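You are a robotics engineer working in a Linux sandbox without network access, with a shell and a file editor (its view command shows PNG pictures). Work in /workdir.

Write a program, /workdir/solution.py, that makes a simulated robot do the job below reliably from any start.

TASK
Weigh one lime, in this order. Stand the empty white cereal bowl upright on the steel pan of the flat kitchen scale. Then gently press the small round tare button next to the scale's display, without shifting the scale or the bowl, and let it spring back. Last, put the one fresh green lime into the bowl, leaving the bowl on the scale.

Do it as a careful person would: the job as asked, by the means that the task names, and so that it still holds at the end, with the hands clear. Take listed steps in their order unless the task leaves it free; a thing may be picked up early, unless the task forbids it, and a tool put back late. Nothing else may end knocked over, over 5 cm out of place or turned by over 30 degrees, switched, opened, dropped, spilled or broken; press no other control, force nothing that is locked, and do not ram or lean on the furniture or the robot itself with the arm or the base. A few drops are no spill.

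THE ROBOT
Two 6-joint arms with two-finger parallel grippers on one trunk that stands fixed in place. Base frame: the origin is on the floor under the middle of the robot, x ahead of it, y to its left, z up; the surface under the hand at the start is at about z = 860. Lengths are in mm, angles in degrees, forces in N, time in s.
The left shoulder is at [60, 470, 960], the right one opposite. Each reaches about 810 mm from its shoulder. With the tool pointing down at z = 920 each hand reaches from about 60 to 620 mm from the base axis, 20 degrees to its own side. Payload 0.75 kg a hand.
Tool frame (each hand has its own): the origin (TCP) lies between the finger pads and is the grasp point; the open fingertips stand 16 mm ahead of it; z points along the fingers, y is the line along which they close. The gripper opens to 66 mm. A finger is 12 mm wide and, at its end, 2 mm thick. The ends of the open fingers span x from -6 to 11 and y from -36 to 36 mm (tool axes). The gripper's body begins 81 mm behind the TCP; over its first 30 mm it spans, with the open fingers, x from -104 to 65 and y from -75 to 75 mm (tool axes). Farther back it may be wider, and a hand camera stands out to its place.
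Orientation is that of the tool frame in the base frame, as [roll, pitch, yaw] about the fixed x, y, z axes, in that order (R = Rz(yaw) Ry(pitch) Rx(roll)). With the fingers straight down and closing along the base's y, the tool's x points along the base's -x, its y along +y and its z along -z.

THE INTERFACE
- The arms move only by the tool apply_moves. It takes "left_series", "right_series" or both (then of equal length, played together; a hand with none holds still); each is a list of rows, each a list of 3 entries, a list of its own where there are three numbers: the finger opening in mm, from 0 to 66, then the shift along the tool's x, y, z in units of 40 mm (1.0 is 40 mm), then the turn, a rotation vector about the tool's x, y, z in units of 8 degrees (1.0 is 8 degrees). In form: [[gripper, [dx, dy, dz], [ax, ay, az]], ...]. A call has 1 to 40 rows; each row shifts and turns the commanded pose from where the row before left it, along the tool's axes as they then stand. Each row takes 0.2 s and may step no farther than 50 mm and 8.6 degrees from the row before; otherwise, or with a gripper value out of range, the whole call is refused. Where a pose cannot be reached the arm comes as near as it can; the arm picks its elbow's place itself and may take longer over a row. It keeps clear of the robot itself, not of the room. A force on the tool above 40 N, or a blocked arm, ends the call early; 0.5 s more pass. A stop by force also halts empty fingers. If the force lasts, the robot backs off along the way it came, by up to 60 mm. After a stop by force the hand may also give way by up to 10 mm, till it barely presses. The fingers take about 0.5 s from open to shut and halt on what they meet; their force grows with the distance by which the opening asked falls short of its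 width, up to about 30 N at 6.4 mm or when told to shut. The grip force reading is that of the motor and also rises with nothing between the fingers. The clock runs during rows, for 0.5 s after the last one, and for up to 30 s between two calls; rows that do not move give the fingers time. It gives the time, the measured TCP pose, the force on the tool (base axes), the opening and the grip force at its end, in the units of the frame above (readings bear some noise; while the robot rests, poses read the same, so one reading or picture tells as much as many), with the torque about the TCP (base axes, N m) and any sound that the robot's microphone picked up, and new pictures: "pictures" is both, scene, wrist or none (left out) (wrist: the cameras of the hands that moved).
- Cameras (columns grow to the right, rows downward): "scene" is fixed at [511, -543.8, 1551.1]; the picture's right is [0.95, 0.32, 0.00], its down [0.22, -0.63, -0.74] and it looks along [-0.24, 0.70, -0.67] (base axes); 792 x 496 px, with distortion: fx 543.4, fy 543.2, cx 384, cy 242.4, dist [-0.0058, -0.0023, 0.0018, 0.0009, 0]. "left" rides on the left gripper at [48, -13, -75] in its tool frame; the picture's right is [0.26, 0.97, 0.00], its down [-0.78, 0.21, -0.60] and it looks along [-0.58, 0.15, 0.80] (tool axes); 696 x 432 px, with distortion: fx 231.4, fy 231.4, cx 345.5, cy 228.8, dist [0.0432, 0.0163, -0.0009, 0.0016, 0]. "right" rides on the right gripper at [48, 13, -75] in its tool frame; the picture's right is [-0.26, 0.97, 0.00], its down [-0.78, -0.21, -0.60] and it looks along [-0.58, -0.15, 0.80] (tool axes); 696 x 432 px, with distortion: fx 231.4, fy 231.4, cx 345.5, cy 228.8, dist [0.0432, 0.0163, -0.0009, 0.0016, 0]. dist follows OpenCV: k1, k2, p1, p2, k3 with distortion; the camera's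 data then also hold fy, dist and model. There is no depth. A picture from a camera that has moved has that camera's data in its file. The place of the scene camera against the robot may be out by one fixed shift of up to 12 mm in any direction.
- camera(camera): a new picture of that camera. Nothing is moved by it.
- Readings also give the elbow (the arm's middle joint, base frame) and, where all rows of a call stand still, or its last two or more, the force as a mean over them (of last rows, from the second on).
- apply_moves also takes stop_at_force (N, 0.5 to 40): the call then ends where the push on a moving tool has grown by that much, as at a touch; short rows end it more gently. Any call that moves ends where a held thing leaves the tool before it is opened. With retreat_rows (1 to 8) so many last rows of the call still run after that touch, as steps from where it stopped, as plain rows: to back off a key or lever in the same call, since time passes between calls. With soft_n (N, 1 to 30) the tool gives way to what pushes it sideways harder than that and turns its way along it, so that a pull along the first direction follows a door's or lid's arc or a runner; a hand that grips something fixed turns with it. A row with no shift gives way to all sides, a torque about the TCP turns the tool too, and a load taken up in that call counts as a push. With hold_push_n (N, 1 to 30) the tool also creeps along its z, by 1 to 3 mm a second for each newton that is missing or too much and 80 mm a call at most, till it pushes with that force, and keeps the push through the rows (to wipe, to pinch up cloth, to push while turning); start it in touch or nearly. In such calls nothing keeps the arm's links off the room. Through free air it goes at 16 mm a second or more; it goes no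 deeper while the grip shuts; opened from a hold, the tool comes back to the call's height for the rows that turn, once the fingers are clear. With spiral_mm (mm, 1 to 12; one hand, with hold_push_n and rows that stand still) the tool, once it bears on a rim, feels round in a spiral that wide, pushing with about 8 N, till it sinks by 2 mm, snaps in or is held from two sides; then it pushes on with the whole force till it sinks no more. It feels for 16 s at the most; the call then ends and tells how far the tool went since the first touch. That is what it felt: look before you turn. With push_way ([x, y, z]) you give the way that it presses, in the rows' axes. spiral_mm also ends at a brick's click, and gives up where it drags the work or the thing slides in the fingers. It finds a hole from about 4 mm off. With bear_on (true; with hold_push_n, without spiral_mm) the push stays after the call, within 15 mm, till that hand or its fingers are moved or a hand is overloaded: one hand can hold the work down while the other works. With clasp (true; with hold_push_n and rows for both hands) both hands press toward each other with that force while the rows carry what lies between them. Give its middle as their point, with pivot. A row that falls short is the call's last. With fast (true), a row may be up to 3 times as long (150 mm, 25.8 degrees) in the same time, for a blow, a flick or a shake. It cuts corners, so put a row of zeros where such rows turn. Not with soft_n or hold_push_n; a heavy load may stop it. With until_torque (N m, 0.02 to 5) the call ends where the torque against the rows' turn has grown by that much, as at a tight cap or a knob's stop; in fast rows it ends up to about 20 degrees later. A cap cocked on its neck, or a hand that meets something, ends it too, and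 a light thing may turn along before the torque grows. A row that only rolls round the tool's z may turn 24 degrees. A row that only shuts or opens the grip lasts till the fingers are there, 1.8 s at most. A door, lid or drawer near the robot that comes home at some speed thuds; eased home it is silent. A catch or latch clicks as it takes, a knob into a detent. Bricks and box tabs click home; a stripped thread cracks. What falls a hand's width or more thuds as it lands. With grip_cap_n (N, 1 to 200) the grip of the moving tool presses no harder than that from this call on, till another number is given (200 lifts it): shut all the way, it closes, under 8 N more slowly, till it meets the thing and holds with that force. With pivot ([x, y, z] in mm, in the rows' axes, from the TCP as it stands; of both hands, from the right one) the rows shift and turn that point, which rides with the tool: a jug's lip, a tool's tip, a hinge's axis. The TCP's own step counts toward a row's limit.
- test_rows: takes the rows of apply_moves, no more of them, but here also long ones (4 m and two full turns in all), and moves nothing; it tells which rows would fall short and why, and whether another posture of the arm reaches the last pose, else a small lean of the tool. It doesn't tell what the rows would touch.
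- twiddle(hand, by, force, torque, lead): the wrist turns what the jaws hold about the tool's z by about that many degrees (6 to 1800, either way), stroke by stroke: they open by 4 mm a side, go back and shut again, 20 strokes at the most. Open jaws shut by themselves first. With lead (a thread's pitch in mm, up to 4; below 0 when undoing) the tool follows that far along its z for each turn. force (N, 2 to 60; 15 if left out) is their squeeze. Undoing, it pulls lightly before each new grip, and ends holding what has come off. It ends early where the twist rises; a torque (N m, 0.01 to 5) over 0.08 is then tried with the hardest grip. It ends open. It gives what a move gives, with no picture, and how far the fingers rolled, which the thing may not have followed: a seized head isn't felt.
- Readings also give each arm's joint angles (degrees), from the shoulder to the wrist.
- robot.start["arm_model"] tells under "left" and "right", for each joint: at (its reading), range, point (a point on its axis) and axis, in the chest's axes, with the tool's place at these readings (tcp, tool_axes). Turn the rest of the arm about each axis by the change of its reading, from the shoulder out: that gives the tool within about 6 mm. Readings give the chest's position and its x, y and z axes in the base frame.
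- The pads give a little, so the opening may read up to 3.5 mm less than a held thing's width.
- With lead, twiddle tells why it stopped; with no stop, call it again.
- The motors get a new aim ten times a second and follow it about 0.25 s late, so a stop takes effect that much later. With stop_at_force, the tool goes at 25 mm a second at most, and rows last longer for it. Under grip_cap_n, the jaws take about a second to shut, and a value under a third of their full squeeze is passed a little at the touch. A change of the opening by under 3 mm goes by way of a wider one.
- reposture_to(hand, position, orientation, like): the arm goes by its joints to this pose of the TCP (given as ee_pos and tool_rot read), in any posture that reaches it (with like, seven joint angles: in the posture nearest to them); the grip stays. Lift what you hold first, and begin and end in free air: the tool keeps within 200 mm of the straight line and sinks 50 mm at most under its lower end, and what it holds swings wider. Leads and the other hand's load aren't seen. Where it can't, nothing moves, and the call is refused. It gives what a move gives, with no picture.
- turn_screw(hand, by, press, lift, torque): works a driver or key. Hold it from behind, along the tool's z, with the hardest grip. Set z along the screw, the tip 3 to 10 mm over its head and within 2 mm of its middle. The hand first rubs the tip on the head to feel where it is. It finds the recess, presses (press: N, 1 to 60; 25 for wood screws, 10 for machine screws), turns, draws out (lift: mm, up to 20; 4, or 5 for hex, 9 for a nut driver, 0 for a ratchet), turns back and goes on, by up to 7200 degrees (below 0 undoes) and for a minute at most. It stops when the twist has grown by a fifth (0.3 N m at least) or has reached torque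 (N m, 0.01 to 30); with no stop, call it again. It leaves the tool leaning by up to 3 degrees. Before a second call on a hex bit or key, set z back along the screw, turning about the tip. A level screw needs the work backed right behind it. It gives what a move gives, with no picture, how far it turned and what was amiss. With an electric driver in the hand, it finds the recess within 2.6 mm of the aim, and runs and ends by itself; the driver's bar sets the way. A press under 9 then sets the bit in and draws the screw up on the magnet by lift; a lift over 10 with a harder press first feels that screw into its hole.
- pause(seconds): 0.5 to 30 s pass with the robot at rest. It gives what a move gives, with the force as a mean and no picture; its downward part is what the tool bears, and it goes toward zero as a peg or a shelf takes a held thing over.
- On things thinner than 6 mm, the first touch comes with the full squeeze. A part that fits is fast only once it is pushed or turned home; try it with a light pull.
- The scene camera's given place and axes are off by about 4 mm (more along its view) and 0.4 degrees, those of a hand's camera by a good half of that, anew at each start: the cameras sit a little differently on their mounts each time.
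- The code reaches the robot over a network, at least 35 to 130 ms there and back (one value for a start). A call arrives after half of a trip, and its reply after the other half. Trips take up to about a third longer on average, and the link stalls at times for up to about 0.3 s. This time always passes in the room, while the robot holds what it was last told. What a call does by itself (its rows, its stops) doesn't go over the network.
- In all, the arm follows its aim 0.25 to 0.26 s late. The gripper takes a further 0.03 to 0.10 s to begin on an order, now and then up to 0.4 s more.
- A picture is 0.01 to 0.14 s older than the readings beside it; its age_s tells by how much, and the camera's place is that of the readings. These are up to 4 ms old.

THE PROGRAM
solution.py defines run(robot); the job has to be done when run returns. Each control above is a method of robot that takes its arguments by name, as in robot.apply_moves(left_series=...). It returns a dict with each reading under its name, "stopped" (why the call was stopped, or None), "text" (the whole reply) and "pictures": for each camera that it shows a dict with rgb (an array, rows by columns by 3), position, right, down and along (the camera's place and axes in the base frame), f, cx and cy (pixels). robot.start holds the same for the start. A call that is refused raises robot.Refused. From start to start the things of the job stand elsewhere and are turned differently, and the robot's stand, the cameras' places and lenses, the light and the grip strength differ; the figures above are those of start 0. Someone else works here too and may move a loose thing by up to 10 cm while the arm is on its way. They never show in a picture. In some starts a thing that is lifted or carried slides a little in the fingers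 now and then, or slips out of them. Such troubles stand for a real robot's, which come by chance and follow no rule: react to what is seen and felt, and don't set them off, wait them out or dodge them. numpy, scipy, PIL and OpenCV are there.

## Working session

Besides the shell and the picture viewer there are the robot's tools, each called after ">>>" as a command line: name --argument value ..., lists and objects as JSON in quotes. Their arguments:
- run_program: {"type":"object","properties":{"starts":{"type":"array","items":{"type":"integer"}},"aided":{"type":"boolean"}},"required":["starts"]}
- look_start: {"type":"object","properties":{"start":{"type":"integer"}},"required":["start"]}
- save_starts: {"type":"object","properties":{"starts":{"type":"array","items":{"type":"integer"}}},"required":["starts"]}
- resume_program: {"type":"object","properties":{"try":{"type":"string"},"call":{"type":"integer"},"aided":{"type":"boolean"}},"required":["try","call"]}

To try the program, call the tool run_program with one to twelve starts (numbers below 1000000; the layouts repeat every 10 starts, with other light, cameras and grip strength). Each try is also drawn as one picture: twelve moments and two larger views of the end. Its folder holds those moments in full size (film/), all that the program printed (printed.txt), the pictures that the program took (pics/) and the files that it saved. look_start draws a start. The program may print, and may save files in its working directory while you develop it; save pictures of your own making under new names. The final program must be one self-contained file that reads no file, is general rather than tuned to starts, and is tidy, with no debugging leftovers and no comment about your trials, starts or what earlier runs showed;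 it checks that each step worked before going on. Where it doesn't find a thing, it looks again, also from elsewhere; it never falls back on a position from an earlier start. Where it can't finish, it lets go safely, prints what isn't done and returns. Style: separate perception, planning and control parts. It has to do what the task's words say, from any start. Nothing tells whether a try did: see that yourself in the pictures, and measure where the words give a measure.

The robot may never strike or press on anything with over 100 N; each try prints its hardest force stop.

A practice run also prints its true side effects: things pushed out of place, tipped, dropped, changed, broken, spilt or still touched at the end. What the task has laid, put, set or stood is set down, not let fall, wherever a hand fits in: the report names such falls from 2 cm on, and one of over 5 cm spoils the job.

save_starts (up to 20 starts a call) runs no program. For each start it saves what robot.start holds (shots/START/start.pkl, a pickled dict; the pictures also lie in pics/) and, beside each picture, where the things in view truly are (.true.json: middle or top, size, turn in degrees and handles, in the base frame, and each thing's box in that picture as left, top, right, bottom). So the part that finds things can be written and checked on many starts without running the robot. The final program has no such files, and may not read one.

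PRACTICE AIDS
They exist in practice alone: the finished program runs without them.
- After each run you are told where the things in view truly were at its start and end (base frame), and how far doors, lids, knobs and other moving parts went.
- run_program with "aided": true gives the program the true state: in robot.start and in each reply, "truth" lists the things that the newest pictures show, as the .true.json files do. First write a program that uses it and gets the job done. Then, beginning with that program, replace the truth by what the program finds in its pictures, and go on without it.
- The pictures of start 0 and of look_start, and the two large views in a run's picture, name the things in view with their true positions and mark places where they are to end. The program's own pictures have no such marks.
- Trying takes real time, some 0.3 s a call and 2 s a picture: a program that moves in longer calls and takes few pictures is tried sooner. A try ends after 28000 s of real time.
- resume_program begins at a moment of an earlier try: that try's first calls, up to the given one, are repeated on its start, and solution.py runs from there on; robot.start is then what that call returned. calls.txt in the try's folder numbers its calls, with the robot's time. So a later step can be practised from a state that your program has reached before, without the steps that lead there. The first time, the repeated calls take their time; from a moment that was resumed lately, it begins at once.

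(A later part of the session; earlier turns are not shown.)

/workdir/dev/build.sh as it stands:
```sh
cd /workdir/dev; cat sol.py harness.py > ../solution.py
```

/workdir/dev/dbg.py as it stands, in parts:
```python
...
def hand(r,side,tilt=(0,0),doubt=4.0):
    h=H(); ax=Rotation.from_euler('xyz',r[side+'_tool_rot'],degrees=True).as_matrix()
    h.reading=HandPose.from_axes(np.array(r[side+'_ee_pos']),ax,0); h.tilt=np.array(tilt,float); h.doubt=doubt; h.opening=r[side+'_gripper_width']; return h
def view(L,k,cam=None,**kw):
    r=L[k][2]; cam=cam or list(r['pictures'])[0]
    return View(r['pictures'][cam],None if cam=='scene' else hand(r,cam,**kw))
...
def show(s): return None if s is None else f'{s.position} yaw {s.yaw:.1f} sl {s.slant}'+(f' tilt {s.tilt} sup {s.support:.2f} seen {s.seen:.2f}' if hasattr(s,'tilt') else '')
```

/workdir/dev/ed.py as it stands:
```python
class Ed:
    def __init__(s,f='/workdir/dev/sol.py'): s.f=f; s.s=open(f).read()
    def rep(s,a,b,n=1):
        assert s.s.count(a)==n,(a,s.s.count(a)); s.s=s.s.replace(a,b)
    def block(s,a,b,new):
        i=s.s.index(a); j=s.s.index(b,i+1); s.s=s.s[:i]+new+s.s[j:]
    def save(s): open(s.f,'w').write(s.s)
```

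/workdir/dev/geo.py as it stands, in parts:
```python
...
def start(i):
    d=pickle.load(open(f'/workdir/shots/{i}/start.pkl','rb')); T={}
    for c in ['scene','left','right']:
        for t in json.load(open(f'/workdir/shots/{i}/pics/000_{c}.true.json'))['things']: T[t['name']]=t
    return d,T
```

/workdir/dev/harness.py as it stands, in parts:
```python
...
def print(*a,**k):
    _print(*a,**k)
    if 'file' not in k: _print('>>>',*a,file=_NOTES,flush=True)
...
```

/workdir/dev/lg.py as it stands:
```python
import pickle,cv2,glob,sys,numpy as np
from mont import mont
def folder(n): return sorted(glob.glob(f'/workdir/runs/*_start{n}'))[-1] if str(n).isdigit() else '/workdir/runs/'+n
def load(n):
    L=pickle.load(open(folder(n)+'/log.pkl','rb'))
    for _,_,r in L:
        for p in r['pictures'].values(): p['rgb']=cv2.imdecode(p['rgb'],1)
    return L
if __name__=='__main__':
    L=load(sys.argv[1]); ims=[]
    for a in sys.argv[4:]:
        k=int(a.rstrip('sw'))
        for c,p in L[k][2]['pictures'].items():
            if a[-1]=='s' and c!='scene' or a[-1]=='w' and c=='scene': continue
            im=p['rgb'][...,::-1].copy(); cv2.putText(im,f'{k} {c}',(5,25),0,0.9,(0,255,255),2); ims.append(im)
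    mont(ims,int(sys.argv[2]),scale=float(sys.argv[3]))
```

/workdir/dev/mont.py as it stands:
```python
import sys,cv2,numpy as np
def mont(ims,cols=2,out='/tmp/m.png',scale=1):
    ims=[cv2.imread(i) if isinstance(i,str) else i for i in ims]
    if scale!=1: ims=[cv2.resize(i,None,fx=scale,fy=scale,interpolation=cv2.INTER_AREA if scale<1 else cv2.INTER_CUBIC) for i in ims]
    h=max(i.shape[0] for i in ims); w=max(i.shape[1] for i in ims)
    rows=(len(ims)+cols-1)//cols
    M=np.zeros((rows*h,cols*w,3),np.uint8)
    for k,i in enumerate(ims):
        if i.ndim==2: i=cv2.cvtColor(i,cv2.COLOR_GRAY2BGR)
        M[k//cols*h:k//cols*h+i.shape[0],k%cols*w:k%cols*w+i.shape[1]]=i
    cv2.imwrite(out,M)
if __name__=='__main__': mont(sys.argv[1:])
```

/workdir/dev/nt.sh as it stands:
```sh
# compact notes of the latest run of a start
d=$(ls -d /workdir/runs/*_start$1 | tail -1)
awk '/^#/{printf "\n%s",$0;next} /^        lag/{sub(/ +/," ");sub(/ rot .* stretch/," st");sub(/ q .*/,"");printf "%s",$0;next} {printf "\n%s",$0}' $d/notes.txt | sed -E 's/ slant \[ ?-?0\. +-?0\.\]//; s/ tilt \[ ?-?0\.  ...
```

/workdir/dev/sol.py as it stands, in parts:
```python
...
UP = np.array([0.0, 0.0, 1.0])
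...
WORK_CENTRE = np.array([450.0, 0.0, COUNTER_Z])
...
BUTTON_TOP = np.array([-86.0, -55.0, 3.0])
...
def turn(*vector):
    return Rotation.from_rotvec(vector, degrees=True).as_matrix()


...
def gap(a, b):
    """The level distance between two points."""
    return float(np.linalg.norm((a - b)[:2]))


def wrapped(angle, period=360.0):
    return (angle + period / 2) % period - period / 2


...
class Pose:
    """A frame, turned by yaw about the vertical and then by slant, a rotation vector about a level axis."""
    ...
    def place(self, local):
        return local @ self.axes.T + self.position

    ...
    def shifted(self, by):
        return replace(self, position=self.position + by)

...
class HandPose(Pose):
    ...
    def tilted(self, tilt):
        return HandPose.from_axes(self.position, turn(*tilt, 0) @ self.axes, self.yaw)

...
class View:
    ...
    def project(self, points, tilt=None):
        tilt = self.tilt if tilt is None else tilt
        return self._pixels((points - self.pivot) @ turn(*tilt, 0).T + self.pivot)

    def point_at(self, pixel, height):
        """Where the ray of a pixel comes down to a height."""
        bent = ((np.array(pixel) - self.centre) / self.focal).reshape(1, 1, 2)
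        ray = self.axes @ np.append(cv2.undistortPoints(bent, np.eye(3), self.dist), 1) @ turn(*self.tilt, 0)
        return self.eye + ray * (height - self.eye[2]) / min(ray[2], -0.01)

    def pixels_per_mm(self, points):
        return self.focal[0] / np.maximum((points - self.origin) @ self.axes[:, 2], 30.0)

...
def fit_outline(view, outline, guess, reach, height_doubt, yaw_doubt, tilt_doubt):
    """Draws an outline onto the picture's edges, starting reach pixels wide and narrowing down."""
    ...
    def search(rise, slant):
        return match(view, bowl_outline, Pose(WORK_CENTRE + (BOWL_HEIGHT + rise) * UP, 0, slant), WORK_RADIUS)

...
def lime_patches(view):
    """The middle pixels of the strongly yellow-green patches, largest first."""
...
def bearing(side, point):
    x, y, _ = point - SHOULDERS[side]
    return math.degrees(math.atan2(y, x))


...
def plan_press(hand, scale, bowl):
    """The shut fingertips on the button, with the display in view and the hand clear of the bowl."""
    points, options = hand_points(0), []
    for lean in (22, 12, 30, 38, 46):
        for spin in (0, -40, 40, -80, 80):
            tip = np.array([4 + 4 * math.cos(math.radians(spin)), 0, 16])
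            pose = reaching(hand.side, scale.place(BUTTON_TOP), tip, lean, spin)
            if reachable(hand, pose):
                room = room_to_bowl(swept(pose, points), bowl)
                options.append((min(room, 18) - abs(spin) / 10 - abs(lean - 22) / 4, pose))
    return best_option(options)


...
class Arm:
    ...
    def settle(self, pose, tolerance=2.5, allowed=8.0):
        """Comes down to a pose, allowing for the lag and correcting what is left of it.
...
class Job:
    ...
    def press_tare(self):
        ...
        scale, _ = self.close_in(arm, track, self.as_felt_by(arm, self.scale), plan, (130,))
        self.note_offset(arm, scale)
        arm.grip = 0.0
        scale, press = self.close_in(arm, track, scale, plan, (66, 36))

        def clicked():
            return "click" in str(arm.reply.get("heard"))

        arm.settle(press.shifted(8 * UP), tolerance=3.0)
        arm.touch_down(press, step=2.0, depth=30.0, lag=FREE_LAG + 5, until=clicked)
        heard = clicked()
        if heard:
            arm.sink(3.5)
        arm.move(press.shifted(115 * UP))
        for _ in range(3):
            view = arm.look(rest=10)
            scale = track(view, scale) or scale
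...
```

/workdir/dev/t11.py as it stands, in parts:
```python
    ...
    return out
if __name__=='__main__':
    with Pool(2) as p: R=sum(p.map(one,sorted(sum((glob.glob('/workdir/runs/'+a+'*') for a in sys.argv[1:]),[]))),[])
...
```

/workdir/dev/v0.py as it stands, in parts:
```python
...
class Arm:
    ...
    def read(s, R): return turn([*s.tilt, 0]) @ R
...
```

```bash
cd /workdir/dev; cat > t13.py <<'EOF'
import pickle,glob,re,sys
from dbg import *
for d in sorted(sum((glob.glob('/workdir/runs/'+a+'*') for a in sys.argv[1:]),[])):
    L=pickle.load(open(d+'/log.pkl','rb')); N=open(d+'/notes.txt').read()
    m=re.search(r'#(\d+) t\S+ ([lr]) .*heard: click',N)
    if not m: continue
    k=int(m.group(1)); side={'l':'left','r':'right'}[m.group(2)]
    s=list(re.finditer(r'track_scale: \[(.*?)\] yaw (\S+) slant \[.*?\] tilt \[(.*?)\]',N[:m.start()]))[-1]
    k0=int(re.findall(r'#(\d+) t',N[:s.start()])[-1])
    sc=Pose(np.array(s.group(1).split(),float),float(s.group(2))); tilt=np.array(s.group(3).split(),float); b=sc.place(BUTTON_TOP)
    o=''
    for j in range(k0+1,k+3):
        r=L[j][2]; h=hand(r,side).reading.tilted(-tilt)
        now=[t['now'] for t in r.get('truth',[]) if 'button' in t['name']]
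        c=(h.place(np.array([11.,0,16]))-b)@turn(0,0,bearing(side,b))
        if j==k0+1 or k-2<=j<=k+1: o+=f" {'*' if j==k else ''}({c[0]:.0f},{c[1]:.0f},{c[2]:.0f})={now[0] if now else '?'}"
    h=hand(L[k][2],side).reading
    print(d.split('/')[-1],side[0],f'lean{np.linalg.norm(h.slant):.0f} spin{wrapped(bearing(side,b)-h.yaw):.0f} n{k-k0}',o)
EOF
python t13.py 013 014 015
```

```text
013_start18 r lean21 spin0 n6  (-1,1,11)=-0.0 (-3,-1,3)=-0.0 (-3,-1,2)=0.4 *(-2,-1,0)=2.0 (-2,-1,0)=2.0
013_start33 r lean23 spin-0 n7  (-7,-1,2)=-0.0 (-2,-1,-1)=-0.0 (-2,-1,-3)=-0.0 *(-2,-1,-5)=1.2 (-2,-1,-6)=2.0
013_start34 r lean20 spin-0 n8  (-8,0,3)=-0.0 (-2,-0,-2)=-0.0 (-3,0,-3)=0.8 *(-2,0,-4)=1.6 (-2,-0,-5)=2.0
013_start35 r lean21 spin-0 n8  (-8,1,4)=-0.0 (-1,1,-1)=-0.0 (-2,1,-3)=-0.0 *(-2,0,-5)=1.5 (-2,1,-6)=2.0
013_start36 r lean20 spin0 n7  (-9,0,2)=-0.0 (-1,-1,-2)=-0.0 (-3,-0,-4)=0.4 *(-2,-0,-5)=0.9 (-2,-1,-5)=1.6
013_start37 r lean21 spin0 n6  (-8,0,2)=-0.0 (-0,1,2)=-0.0 (-0,0,-0)=0.6 *(-1,0,-2)=2.0 (-0,0,-2)=2.0
013_start38 r lean20 spin0 n5  (-3,0,12)=-0.0 (-3,-0,5)=-0.0 (-2,-0,4)=-0.0 *(-2,-0,2)=0.9 (-1,-0,1)=2.0
013_start39 r lean22 spin-0 n10  (-7,-0,4)=-0.0 (-3,-1,-2)=-0.0 (-2,-1,-4)=0.3 *(-2,-0,-4)=1.2 (-1,-0,-6)=2.0
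013_start41 r lean24 spin0 n8  (-8,-0,4)=-0.0 (-1,-0,-1)=-0.0 (-2,-0,-2)=0.0 *(-2,-0,-4)=1.6 (-2,-0,-5)=2.0
013_start42 r lean22 spin-0 n6  (-8,-0,3)=-0.0 (-0,-0,3)=-0.0 (-0,-0,2)=-0.0 *(-1,-0,-2)=1.6 (-1,-0,-2)=2.0
013_start43 r lean23 spin0 n6  (-7,0,2)=-0.0 (-2,-1,-3)=-0.0 (-2,-0,-5)=0.6 *(-2,-1,-6)=2.0 (-2,-1,-6)=2.0
014_start38 r lean19 spin-0 n6  (-5,0,4)=-0.0 (-2,-0,1)=-0.0 (0,-0,1)=0.3 *(-0,-1,-1)=2.0 (0,-1,-2)=2.0
014_start40 r lean19 spin-0 n7  (-7,0,4)=-0.0 (-2,0,-0)=-0.0 (-3,0,-2)=0.7 *(-3,0,-4)=2.0 (-3,-0,-4)=2.0
014_start43 r lean23 spin0 n6  (-8,-0,3)=-0.0 (-0,-1,1)=-0.0 (-2,-1,-3)=-0.0 *(-2,-1,-5)=1.1 (-2,-1,-6)=1.8
014_start44 r lean21 spin-0 n6  (-9,-1,2)=-0.0 (0,-0,3)=-0.0 (-1,-0,0)=-0.0 *(-1,-0,-2)=1.1 (-1,-0,-3)=2.0
014_start45 r lean23 spin-1 n8  (-5,0,5)=-0.0 (-2,1,-1)=-0.0 (-2,1,-2)=0.5 *(-2,1,-4)=2.0 (-2,1,-4)=2.0
014_start46 r lean20 spin-0 n7  (-8,-0,2)=-0.0 (-1,-1,-1)=-0.0 (-1,-0,-3)=-0.0 *(-2,-1,-5)=1.7 (-2,-1,-6)=2.0
014_start47 r lean22 spin-0 n7  (-8,1,3)=-0.0 (-0,1,0)=-0.0 (-1,1,-2)=0.5 *(-1,1,-3)=2.0 (-1,1,-3)=2.0
014_start48 r lean20 spin0 n6  (-8,-0,2)=-0.0 (0,-1,1)=-0.0 (-1,-1,-3)=-0.0 *(-2,-1,-6)=1.4 (-2,-1,-6)=2.0
014_start49 r lean21 spin-0 n7  (-8,-1,3)=-0.0 (-1,-1,-0)=-0.0 (-2,-1,-2)=-0.0 *(-2,-1,-4)=1.0 (-2,-1,-5)=1.8
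014_start50 r lean19 spin-1 n6  (-7,1,3)=-0.0 (-1,0,4)=-0.0 (-1,-0,1)=-0.0 *(-1,-0,-1)=2.0 (-1,-0,-1)=2.0
014_start51 r lean24 spin0 n10  (-8,-1,2)=-0.0 (-3,0,-5)=0.0 (-3,0,-5)=0.8 *(-3,0,-7)=2.0 (-2,0,-7)=2.0
014_start52 r lean21 spin-0 n9  (-7,-1,3)=-0.0 (-2,-0,-3)=-0.0 (-2,0,-4)=0.4 *(-2,-0,-5)=1.5 (-2,-0,-6)=2.0
015_start47 r lean22 spin-1 n6  (-8,-1,2)=-0.0 (-0,-0,1)=-0.0 (-2,0,-1)=-0.0 *(-2,1,-2)=0.9 (-1,0,-3)=2.0
015_start53 r lean23 spin0 n9  (-6,-0,5)=-0.0 (-2,-1,-2)=-0.0 (-3,-1,-4)=0.3 *(-3,-0,-5)=1.7 (-2,-1,-6)=2.0
015_start54 r lean20 spin-0 n5  (-8,-0,0)=-0.0 (-1,-0,-0)=-0.0 (-1,-0,-1)=0.6 *(-1,-0,-3)=1.8 (-1,-0,-3)=2.0
015_start55 r lean22 spin-0 n7  (-4,-1,6)=-0.0 (-0,0,3)=-0.0 (-1,0,0)=0.1 *(-1,1,-2)=2.0 (-1,1,-2)=2.0
015_start56 r lean20 spin0 n7  (-9,-1,1)=-0.0 (-1,-1,-1)=-0.0 (-2,-1,-4)=0.1 *(-2,-1,-5)=1.6 (-2,-1,-6)=2.0
015_start57 r lean21 spin-0 n4  (-8,-1,2)=0.1 (-3,0,2)=0.0 (-2,0,2)=0.5 *(-2,0,1)=1.4 (-0,0,-0)=-0.0
015_start58 r lean20 spin1 n7  (-5,-0,6)=-0.0 (-1,-0,2)=-0.0 (-2,-1,-1)=0.1 *(-2,-1,-3)=1.3 (-2,-0,-4)=2.0
015_start59 r lean22 spin-0 n7  (-8,1,3)=-0.0 (-0,-0,1)=-0.0 (-2,-1,-2)=0.5 *(-2,-1,-3)=2.0 (-2,-1,-4)=2.0
015_start60 r lean19 spin-0 n8  (-4,-1,6)=-0.0 (-2,-0,-1)=-0.0 (-2,-0,-3)=-0.0 *(-3,-0,-5)=0.9 (-2,0,-6)=1.5
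015_start61 r lean24 spin0 n7  (-7,0,3)=-0.0 (-1,-0,-1)=-0.0 (-2,-0,-3)=0.4 *(-2,-0,-5)=1.7 (-2,-0,-5)=2.0
015_start62 r lean22 spin0 n8  (-8,-0,3)=-0.0 (-2,-0,-2)=-0.0 (-2,-0,-3)=0.4 *(-2,-0,-5)=2.0 (-2,-0,-5)=2.0
015_start63 r lean23 spin0 n7  (-4,0,5)=-0.0 (-2,0,-1)=-0.0 (-3,-0,-4)=0.2 *(-3,0,-4)=0.8 (-2,-0,-6)=2.0
```

```bash
cd /workdir/dev; cat > p8.py <<'EOF'
from ed import Ed
e=Ed()
e.rep('tip = np.array([4 + 4 * math.cos(math.radians(spin)), 0, 16])','tip = np.array([4 * math.cos(math.radians(spin)), 0, 16])')
e.rep('arm.settle(press.shifted(8 * UP), tolerance=3.0)','arm.settle(press.shifted(10 * UP), tolerance=3.0)')
e.save()
EOF
python p8.py; sed -i 's/np.array(\[11.,0,16\])/np.array([6.,0,16])/' t13.py; sh nt.sh 61 | grep -n -B6 -A14 'find_lime: None' | cut -c1-170; sh nt.sh 53 | grep -B2 'sup 0.7'
```

```text
108-#67 t118.4 r n16 [151.9, -230.3, 1113.8] F[4.2, 10.5, 5.0] w65.8/0.0 lag [ 1.9 4.7 -6.2] st 434
109-#68 t119.2 r n0 [151.3, -231.1, 1114.1] F[2.3, 8.3, 2.5] w65.8/0.1 {'hand': 'right', 'position': [150.0, -235.0, 1120.0], 'orientation': [-178.1593399021756, 1.461700
110-#69 tNone {'camera': 'scene'} ['scene'] 
111- track_scale: [479.7 -22.2 896.3] yaw 0.2 sup 0.99 seen 0.83 (0.4s)
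112- find_scale_and_bowl: [479.7 -22.2 896.3] yaw 0.2 sup 0.99 seen 0.83 (1.0s)
113- find_scale_and_bowl: [498.7 -25.8 964.3] yaw 0.0 sup 0.94 seen 1.00 (1.0s)
114: find_lime: None
115-#70 t123.4 l n12 [327.3, 161.7, 1084.1] F[-10.8, 11.4, -8.1] w65.9/0.2 ['left'] lag [-2.7 1.7 -5.9] st 499
116- find_lime: [503.2 -12.7 927.2] yaw -14.5 tilt [-2. 2.4] sup 0.70 seen 1.00 (0.2s)
117-#71 t126.3 l n10 [153.0, 230.6, 1114.1] F[5.5, -11.5, 7.9] w65.9/0.1 lag [ 3. -4.4 -5.9] st 437
118-#72 t127.2 l n0 [152.6, 231.1, 1113.5] F[6.0, -11.8, 7.2] w65.9/0.0 {'hand': 'left', 'position': [150.0, 235.0, 1120.0], 'orientation': [-178.63647915991982, 2.807774
119->>> Done: the bowl is on the scale, tared, with the lime in it.
 track_scale: [521.7 27.4 883. ] yaw 0.1 tilt [ 1.7 -0.4] sup 0.93 seen 0.53 (0.7s)
#35 t66.2 r n4 [424.6, -37.4, 930.1] F[-7.3, -7.7, 2.4] w0.2/19.9 ['right'] lag [-3.3 -0.6 -7.1] st 514
 track_scale: [522.6 25.9 884. ] yaw -0.2 tilt [ 1.7 -0.4] sup 0.75 seen 0.34 (1.3s)
```

```bash
cd /workdir/dev; python - <<'EOF'
from dbg import *
L=load(61); ims=[]
for k in (69,70):
    v=view(L,k); print(lime_patches(v))
    p=lime_patches(v)[0]
    im=(v.rgb[...,::-1]*255).astype(np.uint8); x,y=int(p[0]),int(p[1])
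    ims.append(cv2.resize(im[max(y-60,0):y+60,max(x-80,0):x+80],None,fx=4,fy=4,interpolation=cv2.INTER_CUBIC))
v=view(L,69); g=v.point_at(lime_patches(v)[0],927)
for yaw in (0.,60.,120.):
    f=fit_outline(v, lime_outline, Pose(g, yaw), 3 + 7 * v.pixels_per_mm(g), 4.0, 60.0, 0.01); print(show(f))
mont(ims,2,scale=1)
EOF
```

```text
[]Traceback (most recent call last):
  File "<stdin>", line 5, in <module>
IndexError: list index out of range
```

View /tmp/m.png

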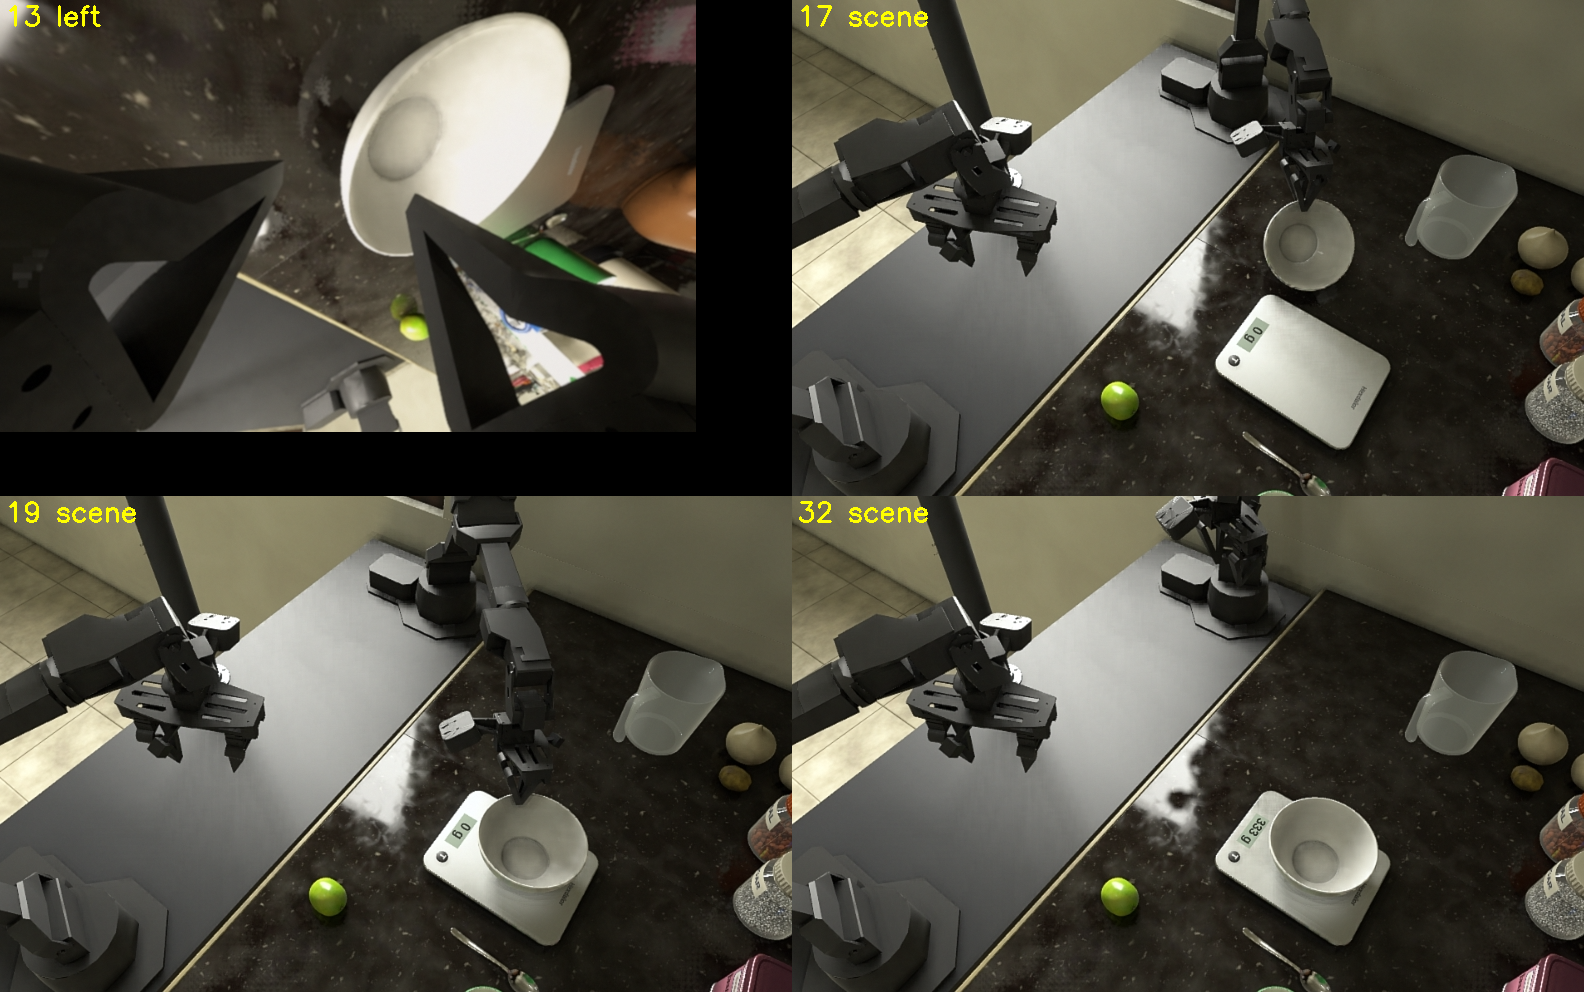

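```bash
cd /workdir/dev; python lg.py 61 2 1.0 1 5 69 70; sh nt.sh 61 | head -12 | cut -c1-150; python - <<'EOF'
from dbg import *
L=load(61)
for k in range(len(L)):
    if 'scene' in L[k][2]['pictures']:
        v=view(L,k,'scene'); t=[t for t in L[k][2]['truth'] if t['name']=='lime']
        if not t: continue
        uv=v.project(np.array(t[0]['centre'])); x,y=uv.astype(int)
        hsv=cv2.cvtColor(cv2.GaussianBlur(v.rgb,(0,0),0.8),cv2.COLOR_RGB2HSV)[y-14:y+15,x-14:x+15].reshape(-1,3); m=hsv[:,1]>0.4
        np.set_printoptions(precision=2)
        print(k,m.sum(),np.percentile(hsv[m],[10,50,90],axis=0).T.tolist(),np.percentile(hsv[m,1]*hsv[m,2],[50,85]))
EOF
```

```text
#1 t4.0 l n17 [152.6, 231.8, 1118.3] F[6.1, -11.2, 7.5] w66.0/0.1 lag [ 2.6 -3.2 -1.7] st 439
#2 t4.9 l n0 [150.9, 233.1, 1117.7] F[2.5, -4.9, 5.0] w66.0/0.0 {'hand': 'left', 'position': [150.0, 235.0, 1120.0], 'orientation': [180.0, 0.0, 65.00
#3 t8.8 r n17 [150.4, -234.4, 1118.7] F[4.9, 10.0, 7.7] w66.1/0.0 lag [ 0.4 0.6 -1.3] st 439
#4 t9.7 r n0 [150.1, -234.5, 1117.8] F[-1.2, 2.5, 3.7] w66.1/0.2 {'hand': 'right', 'position': [150.0, -235.0, 1120.0], 'orientation': [180.0, 0.0, -6
#5 tNone {'camera': 'scene'} ['scene'] 
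 find_scale_and_bowl: [479.2 -23.3 893.7] yaw 0.2 sup 1.00 seen 1.00 (3.1s)
 find_scale_and_bowl: [439.6 176.9 943.7] yaw -0.0 sup 1.00 seen 1.00 (3.1s)
 find_lime: [ 291.9 -256.5 899.6] yaw -17.4 sup 0.98 seen 1.00 (0.2s)
#6 t17.0 l n15 [405.5, 72.1, 1082.9] F[-15.4, 17.1, -10.4] w66.0/0.0 ['left'] lag [-0.9 0.5 -6.6] st 550
 track_scale: [480.2 -14.4 884.8] yaw 1.1 tilt [-2.5 2.8] sup 1.00 seen 0.91 (0.3s)
#7 t20.1 l n11 [336.2, 256.2, 1044.2] F[11.6, -10.0, 6.0] w55.6/0.0 ['left'] lag [ 0.7 -1.8 -9.2] st 391
0 801 [[50.90391540527344, 64.18229675292969, 69.2551498413086], [0.5996705293655396, 0.7507768273353577, 0.8599045276641846], [0.08961629867553711, 0.3779679238796234, 0.6812500953674316]] [0.28 0.45]
5 801 [[50.45452880859375, 64.15382385253906, 69.36515808105469], [0.604163646697998, 0.7518966794013977, 0.8639659285545349], [0.08607066422700882, 0.3700483739376068, 0.6656814217567444]] [0.27 0.44]
17 801 [[51.60078048706055, 64.06342315673828, 69.38561248779297], [0.5976657867431641, 0.751677930355072, 0.8680280447006226], [0.08693306148052216, 0.36727485060691833, 0.6652819514274597]] [0.27 0.44]
19 801 [[51.139976501464844, 64.22265625, 69.41826629638672], [0.6001150608062744, 0.7510548830032349, 0.8644412159919739], [0.08591340482234955, 0.3674381971359253, 0.6657833456993103]] [0.27 0.44]
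36 801 [[51.2357177734375, 64.18155670166016, 69.39921569824219], [0.597751259803772, 0.7516070008277893, 0.8665227293968201], [0.08598877489566803, 0.3692065477371216, 0.6661055684089661]] [0.27 0.44]
53 801 [[50.314300537109375, 64.16211700439453, 69.55060577392578], [0.6023294925689697, 0.7533424496650696, 0.8676230311393738], [0.08441388607025146, 0.3690977692604065, 0.6597903966903687]] [0.27 0.44]
69 785 [[57.986639404296874, 66.68384552001953, 71.23640441894531], [0.5162854790687561, 0.6961073279380798, 0.7646528482437134], [0.13416963517665864, 0.259194552898407, 0.3407860636711121]] [0.18 0.24]
```

View /tmp/m.png

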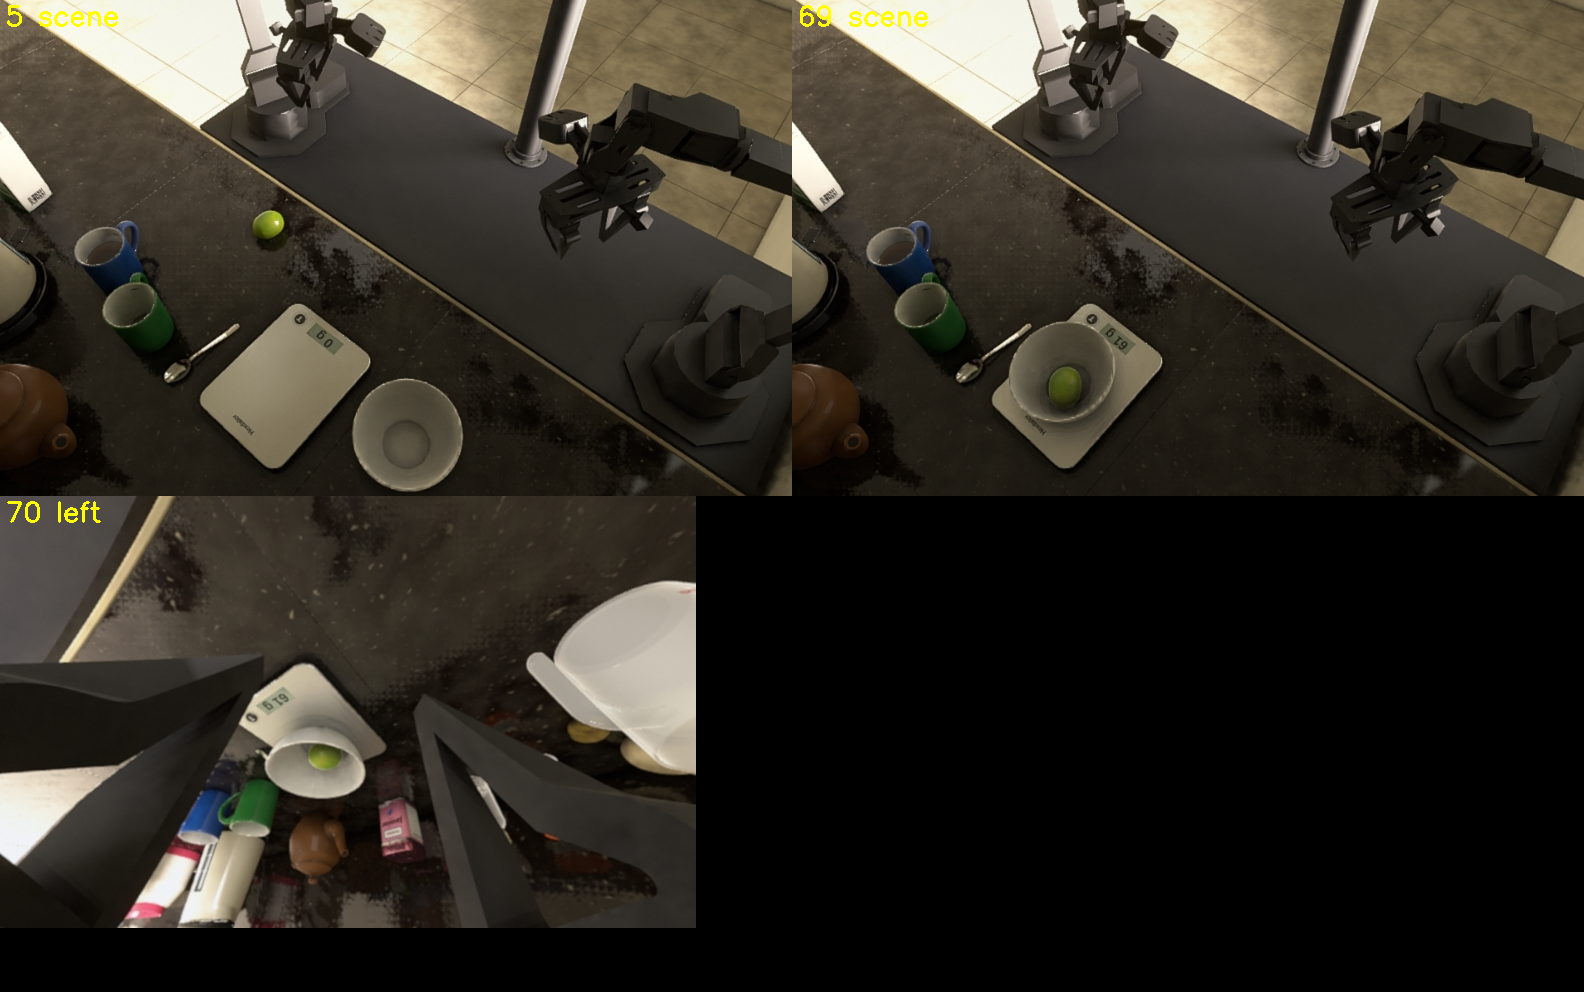

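```bash
cd /workdir/dev; cat > t14.py <<'EOF'
import sys,glob,os,pickle
from multiprocessing import Pool
from dbg import *
def patches(view,lo):
    hue, saturation, value = cv2.split(cv2.cvtColor(cv2.GaussianBlur(view.rgb, (0, 0), 0.8), cv2.COLOR_RGB2HSV))
    chroma = saturation * value * ((hue > 52) & (hue < 100) & (saturation > 0.3))
    mask = cv2.morphologyEx((chroma > lo).astype(np.uint8), cv2.MORPH_OPEN, np.ones((3, 3)))
    _, labels, stats, _ = cv2.connectedComponentsWithStats(mask)
    for label in 1 + np.argsort(-stats[1:, cv2.CC_STAT_AREA])[:6]:
        patch = labels == label
        strong = np.percentile(chroma[patch], 85)
        if patch.sum() >= 60: yield cv2.minEnclosingCircle(np.argwhere(patch & (chroma > 0.5 * strong))[:, ::-1].copy())[0],strong,np.median(saturation[patch]),np.median(hue[patch]),patch.sum()
def one(d):
    n=os.path.basename(d); L=load(n); out=[]; lime=None
    for k,(_,_,r) in enumerate(L):
        for t in r.get('truth',[]):
            if t['name']=='lime': lime=np.array(t['centre'])
        for cam in r['pictures']:
            if lime is None: continue
            v=view(L,k,cam); uv=v.project(lime); ppm=v.pixels_per_mm(lime)
            for p,s,sat,hue,a in patches(v,0.11):
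                g=v.point_at(p,883)
                out.append((n,k,cam,np.linalg.norm(uv-p)<(16*ppm if cam=='scene' else 20*ppm+25),s,sat,hue,a,gap(g,WORK_CENTRE)<590,gap(g,lime)))
    return out
if __name__=='__main__':
    with Pool(2) as p: R=sum(p.map(one,sorted(sum((glob.glob('/workdir/runs/'+a+'*') for a in sys.argv[1:]),[]))),[])
    pickle.dump(R,open('/tmp/t14.pkl','wb'))
EOF
time python t14.py 012 013 014 015; python - <<'EOF'
import pickle,numpy as np,collections
np.set_printoptions(precision=2,suppress=True)
R=pickle.load(open('/tmp/t14.pkl','rb'))
for sc in (True,False):
  for tr in (True,False):
    A=np.array([r[4:8] for r in R if (r[2]=='scene')==sc and r[3]==tr and r[8]])
    print('scene' if sc else 'wrist',tr,len(A)); print(np.percentile(A,[0,1,5,50,95,99,100],axis=0).T)
print(sorted([(round(r[4],2),r[0],r[1],r[7]) for r in R if r[2]=='scene' and r[3]])[:8])
print(sorted([(round(r[4],2),r[0],r[1],r[7],round(r[6]),round(r[9])) for r in R if r[2]=='scene' and not r[3] and r[8]])[::-8][:30])
EOF
```

```text
scene True 336
[[   0.24    0.27    0.36    0.53    0.63    0.68    0.68]
 [   0.55    0.58    0.62    0.72    0.76    0.78    0.79]
 [  63.83   63.88   64.05   71.55   76.85   78.22   79.78]
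 [ 509.    621.    661.   1123.5  1622.25 1769.   1773.  ]]
scene False 111
[[   0.12    0.12    0.13    0.15    0.48    0.62    0.63]
 [   0.32    0.32    0.32    0.33    0.71    0.75    0.75]
 [  54.92   54.98   63.16   75.05   97.78   98.04   98.16]
 [  60.     65.     70.    438.   1323.5  1400.   1400.  ]]
wrist True 675
[[    0.12     0.13     0.23     0.57     0.68     0.71     0.74]
 [    0.33     0.38     0.48     0.64     0.77     0.8      0.84]
 [   53.32    59.07    60.83    67.6     75.04    76.45    78.44]
 [   60.      73.74   244.    2339.   12436.2  13518.52 14151.  ]]
wrist False 187
[[   0.11    0.11    0.11    0.12    0.32    0.57    0.76]
 [   0.31    0.31    0.33    0.39    0.71    0.76    0.78]
 [  52.91   53.11   58.54   82.39   94.71   96.95   97.63]
 [  60.     60.86   66.    172.   2907.   5422.52 9233.  ]]
[(np.float32(0.24), '015_start61', 69, np.int64(915)), (np.float32(0.27), '013_start41', 65, np.int64(980)), (np.float32(0.27), '013_start43', 123, np.int64(1017)), (np.float32(0.27), '014_start48', 65, np.int64(711)), (np.float32(0.27), '015_start55', 65, np.int64(1167)), (np.float32(0.28), '012_start13', 67, np.int64(881)), (np.float32(0.29), '013_start33', 69, np.int64(966)), (np.float32(0.3), '013_start43', 121, np.int64(1116))]
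[(np.float32(0.63), '015_start53', 15, np.int64(489), 67, 19), (np.float32(0.46), '015_start61', 19, np.int64(756), 66, 21), (np.float32(0.43), '014_start49', 5, np.int64(1397), 72, 26), (np.float32(0.2), '013_start37', 63, np.int64(622), 77, 328), (np.float32(0.17), '013_start37', 32, np.int64(65), 55, 66), (np.float32(0.17), '012_start18', 40, np.int64(433), 75, 314), (np.float32(0.16), '014_start45', 32, np.int64(475), 97, 268), (np.float32(0.15), '015_start60', 32, np.int64(214), 65, 162), (np.float32(0.15), '015_start57', 13, np.int64(242), 98, 264), (np.float32(0.14), '012_start9', 48, np.int64(422), 96, 364), (np.float32(0.14), '012_start31', 37, np.int64(139), 98, 256), (np.float32(0.13), '014_start51', 13, np.int64(639), 68, 253), (np.float32(0.13), '014_start50', 5, np.int64(465), 72, 195), (np.float32(0.13), '012_start28', 57, np.int64(200), 88, 313)]
real	0m54.144s
user	1m33.800s
sys	0m3.720s
```

```bash
cd /workdir/dev; cat > p9.py <<'EOF'
from ed import Ed
e=Ed()
e.rep('(hue > 52) & (hue < 100) & (saturation > 0.3))','(hue > 52) & (hue < 92) & (saturation > 0.3))')
e.block('    mask = cv2.morphologyEx((chroma','def match_lime','''    mask = cv2.morphologyEx((chroma > 0.13).astype(np.uint8), cv2.MORPH_OPEN, np.ones((3, 3)))
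    _, labels, stats, _ = cv2.connectedComponentsWithStats(mask)
    areas = stats[1:, cv2.CC_STAT_AREA]
    patches = [labels == 1 + k for k in np.argsort(-areas)[:4] if areas[k] >= 60]
    strengths = [np.percentile(chroma[patch], 85) for patch in patches]
    return [cv2.minEnclosingCircle(np.argwhere(patch & (chroma > 0.5 * strength))[:, ::-1].copy())[0]
            for patch, strength in zip(patches, strengths) if strength > max(0.19, 0.6 * max(strengths))]


''')
e.rep('"""The middle pixels of the strongly yellow-green patches, largest first."""','"""The middle pixels of the strongly yellow-green patches; fainter ones are reflections."""')
e.save()
EOF
python p9.py; cat > t15.py <<'EOF'
import sys,glob,os,pickle
from multiprocessing import Pool
from dbg import *
import sol_v12 as old
def one(d):
    n=os.path.basename(d); L=load(n); out=[]
    for k,(_,_,r) in enumerate(L):
        for cam in r['pictures']:
            v=view(L,k,cam); a=lime_patches(v); b=old.lime_patches(v)
            held=cam!='scene' and 35<r[cam+'_gripper_width']<50
            if held: continue
            if len(a)!=len(b) or any(np.hypot(*np.subtract(p,q))>3 for p,q in zip(a,b)): out.append(f'{n} {k} {cam} new {np.round(a).tolist()} old {np.round(b).tolist()}')
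    return out
if __name__=='__main__':
    with Pool(2) as p: R=sum(p.map(one,sorted(sum((glob.glob('/workdir/runs/'+a+'*') for a in sys.argv[1:]),[]))),[])
    print(len(R)); print('\n'.join(R[:60]))
EOF
python t15.py 013 014 015
```

```text
25
013_start34 8 left new [[422.0, 296.0]] old [[420.0, 292.0]]
013_start38 8 left new [[333.0, 339.0]] old [[336.0, 348.0], [326.0, 326.0]]
013_start40 38 right new [[166.0, 22.0]] old [[166.0, 22.0], [209.0, 10.0]]
013_start40 44 right new [[174.0, 24.0]] old [[174.0, 24.0], [214.0, 12.0]]
013_start40 62 right new [[173.0, 22.0]] old [[173.0, 23.0], [214.0, 8.0]]
013_start40 74 right new [[174.0, 24.0]] old [[174.0, 24.0], [214.0, 12.0]]
013_start40 80 right new [[168.0, 24.0]] old [[168.0, 24.0], [212.0, 10.0]]
013_start40 86 right new [[174.0, 25.0]] old [[174.0, 25.0], [214.0, 8.0]]
013_start40 104 right new [[171.0, 24.0]] old [[171.0, 24.0], [213.0, 12.0]]
013_start40 115 right new [[140.0, 0.0]] old []
013_start40 122 right new [[170.0, 22.0]] old [[170.0, 22.0], [214.0, 13.0]]
013_start40 128 right new [[168.0, 26.0]] old [[168.0, 26.0], [210.0, 10.0]]
013_start42 7 left new [[409.0, 286.0]] old []
013_start43 36 left new [[191.0, 145.0]] old [[196.0, 144.0]]
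014_start38 8 left new [[332.0, 340.0]] old [[335.0, 349.0], [324.0, 328.0]]
014_start38 9 left new [[332.0, 360.0]] old [[335.0, 370.0], [325.0, 347.0]]
014_start44 0 left new [[8.0, 122.0]] old []
014_start45 0 left new [[7.0, 44.0]] old []
014_start46 7 left new [[396.0, 302.0]] old [[401.0, 306.0]]
015_start53 53 left new [[341.0, 138.0]] old [[345.0, 142.0], [344.0, 100.0]]
015_start54 9 left new [[424.0, 306.0]] old []
015_start55 0 left new [[16.0, 30.0], [180.0, 402.0]] old [[16.0, 30.0]]
015_start61 0 right new [[272.0, 138.0]] old [[272.0, 138.0], [100.0, 368.0]]
015_start61 69 scene new [[271.0, 384.0]] old []
015_start63 13 left new [[343.0, 340.0]] old [[346.0, 350.0]]
```

```bash
cd /workdir/dev; sh build.sh; python -c "import sol"; cp sol.py sol_v13.py
```

```text
(no output)
```

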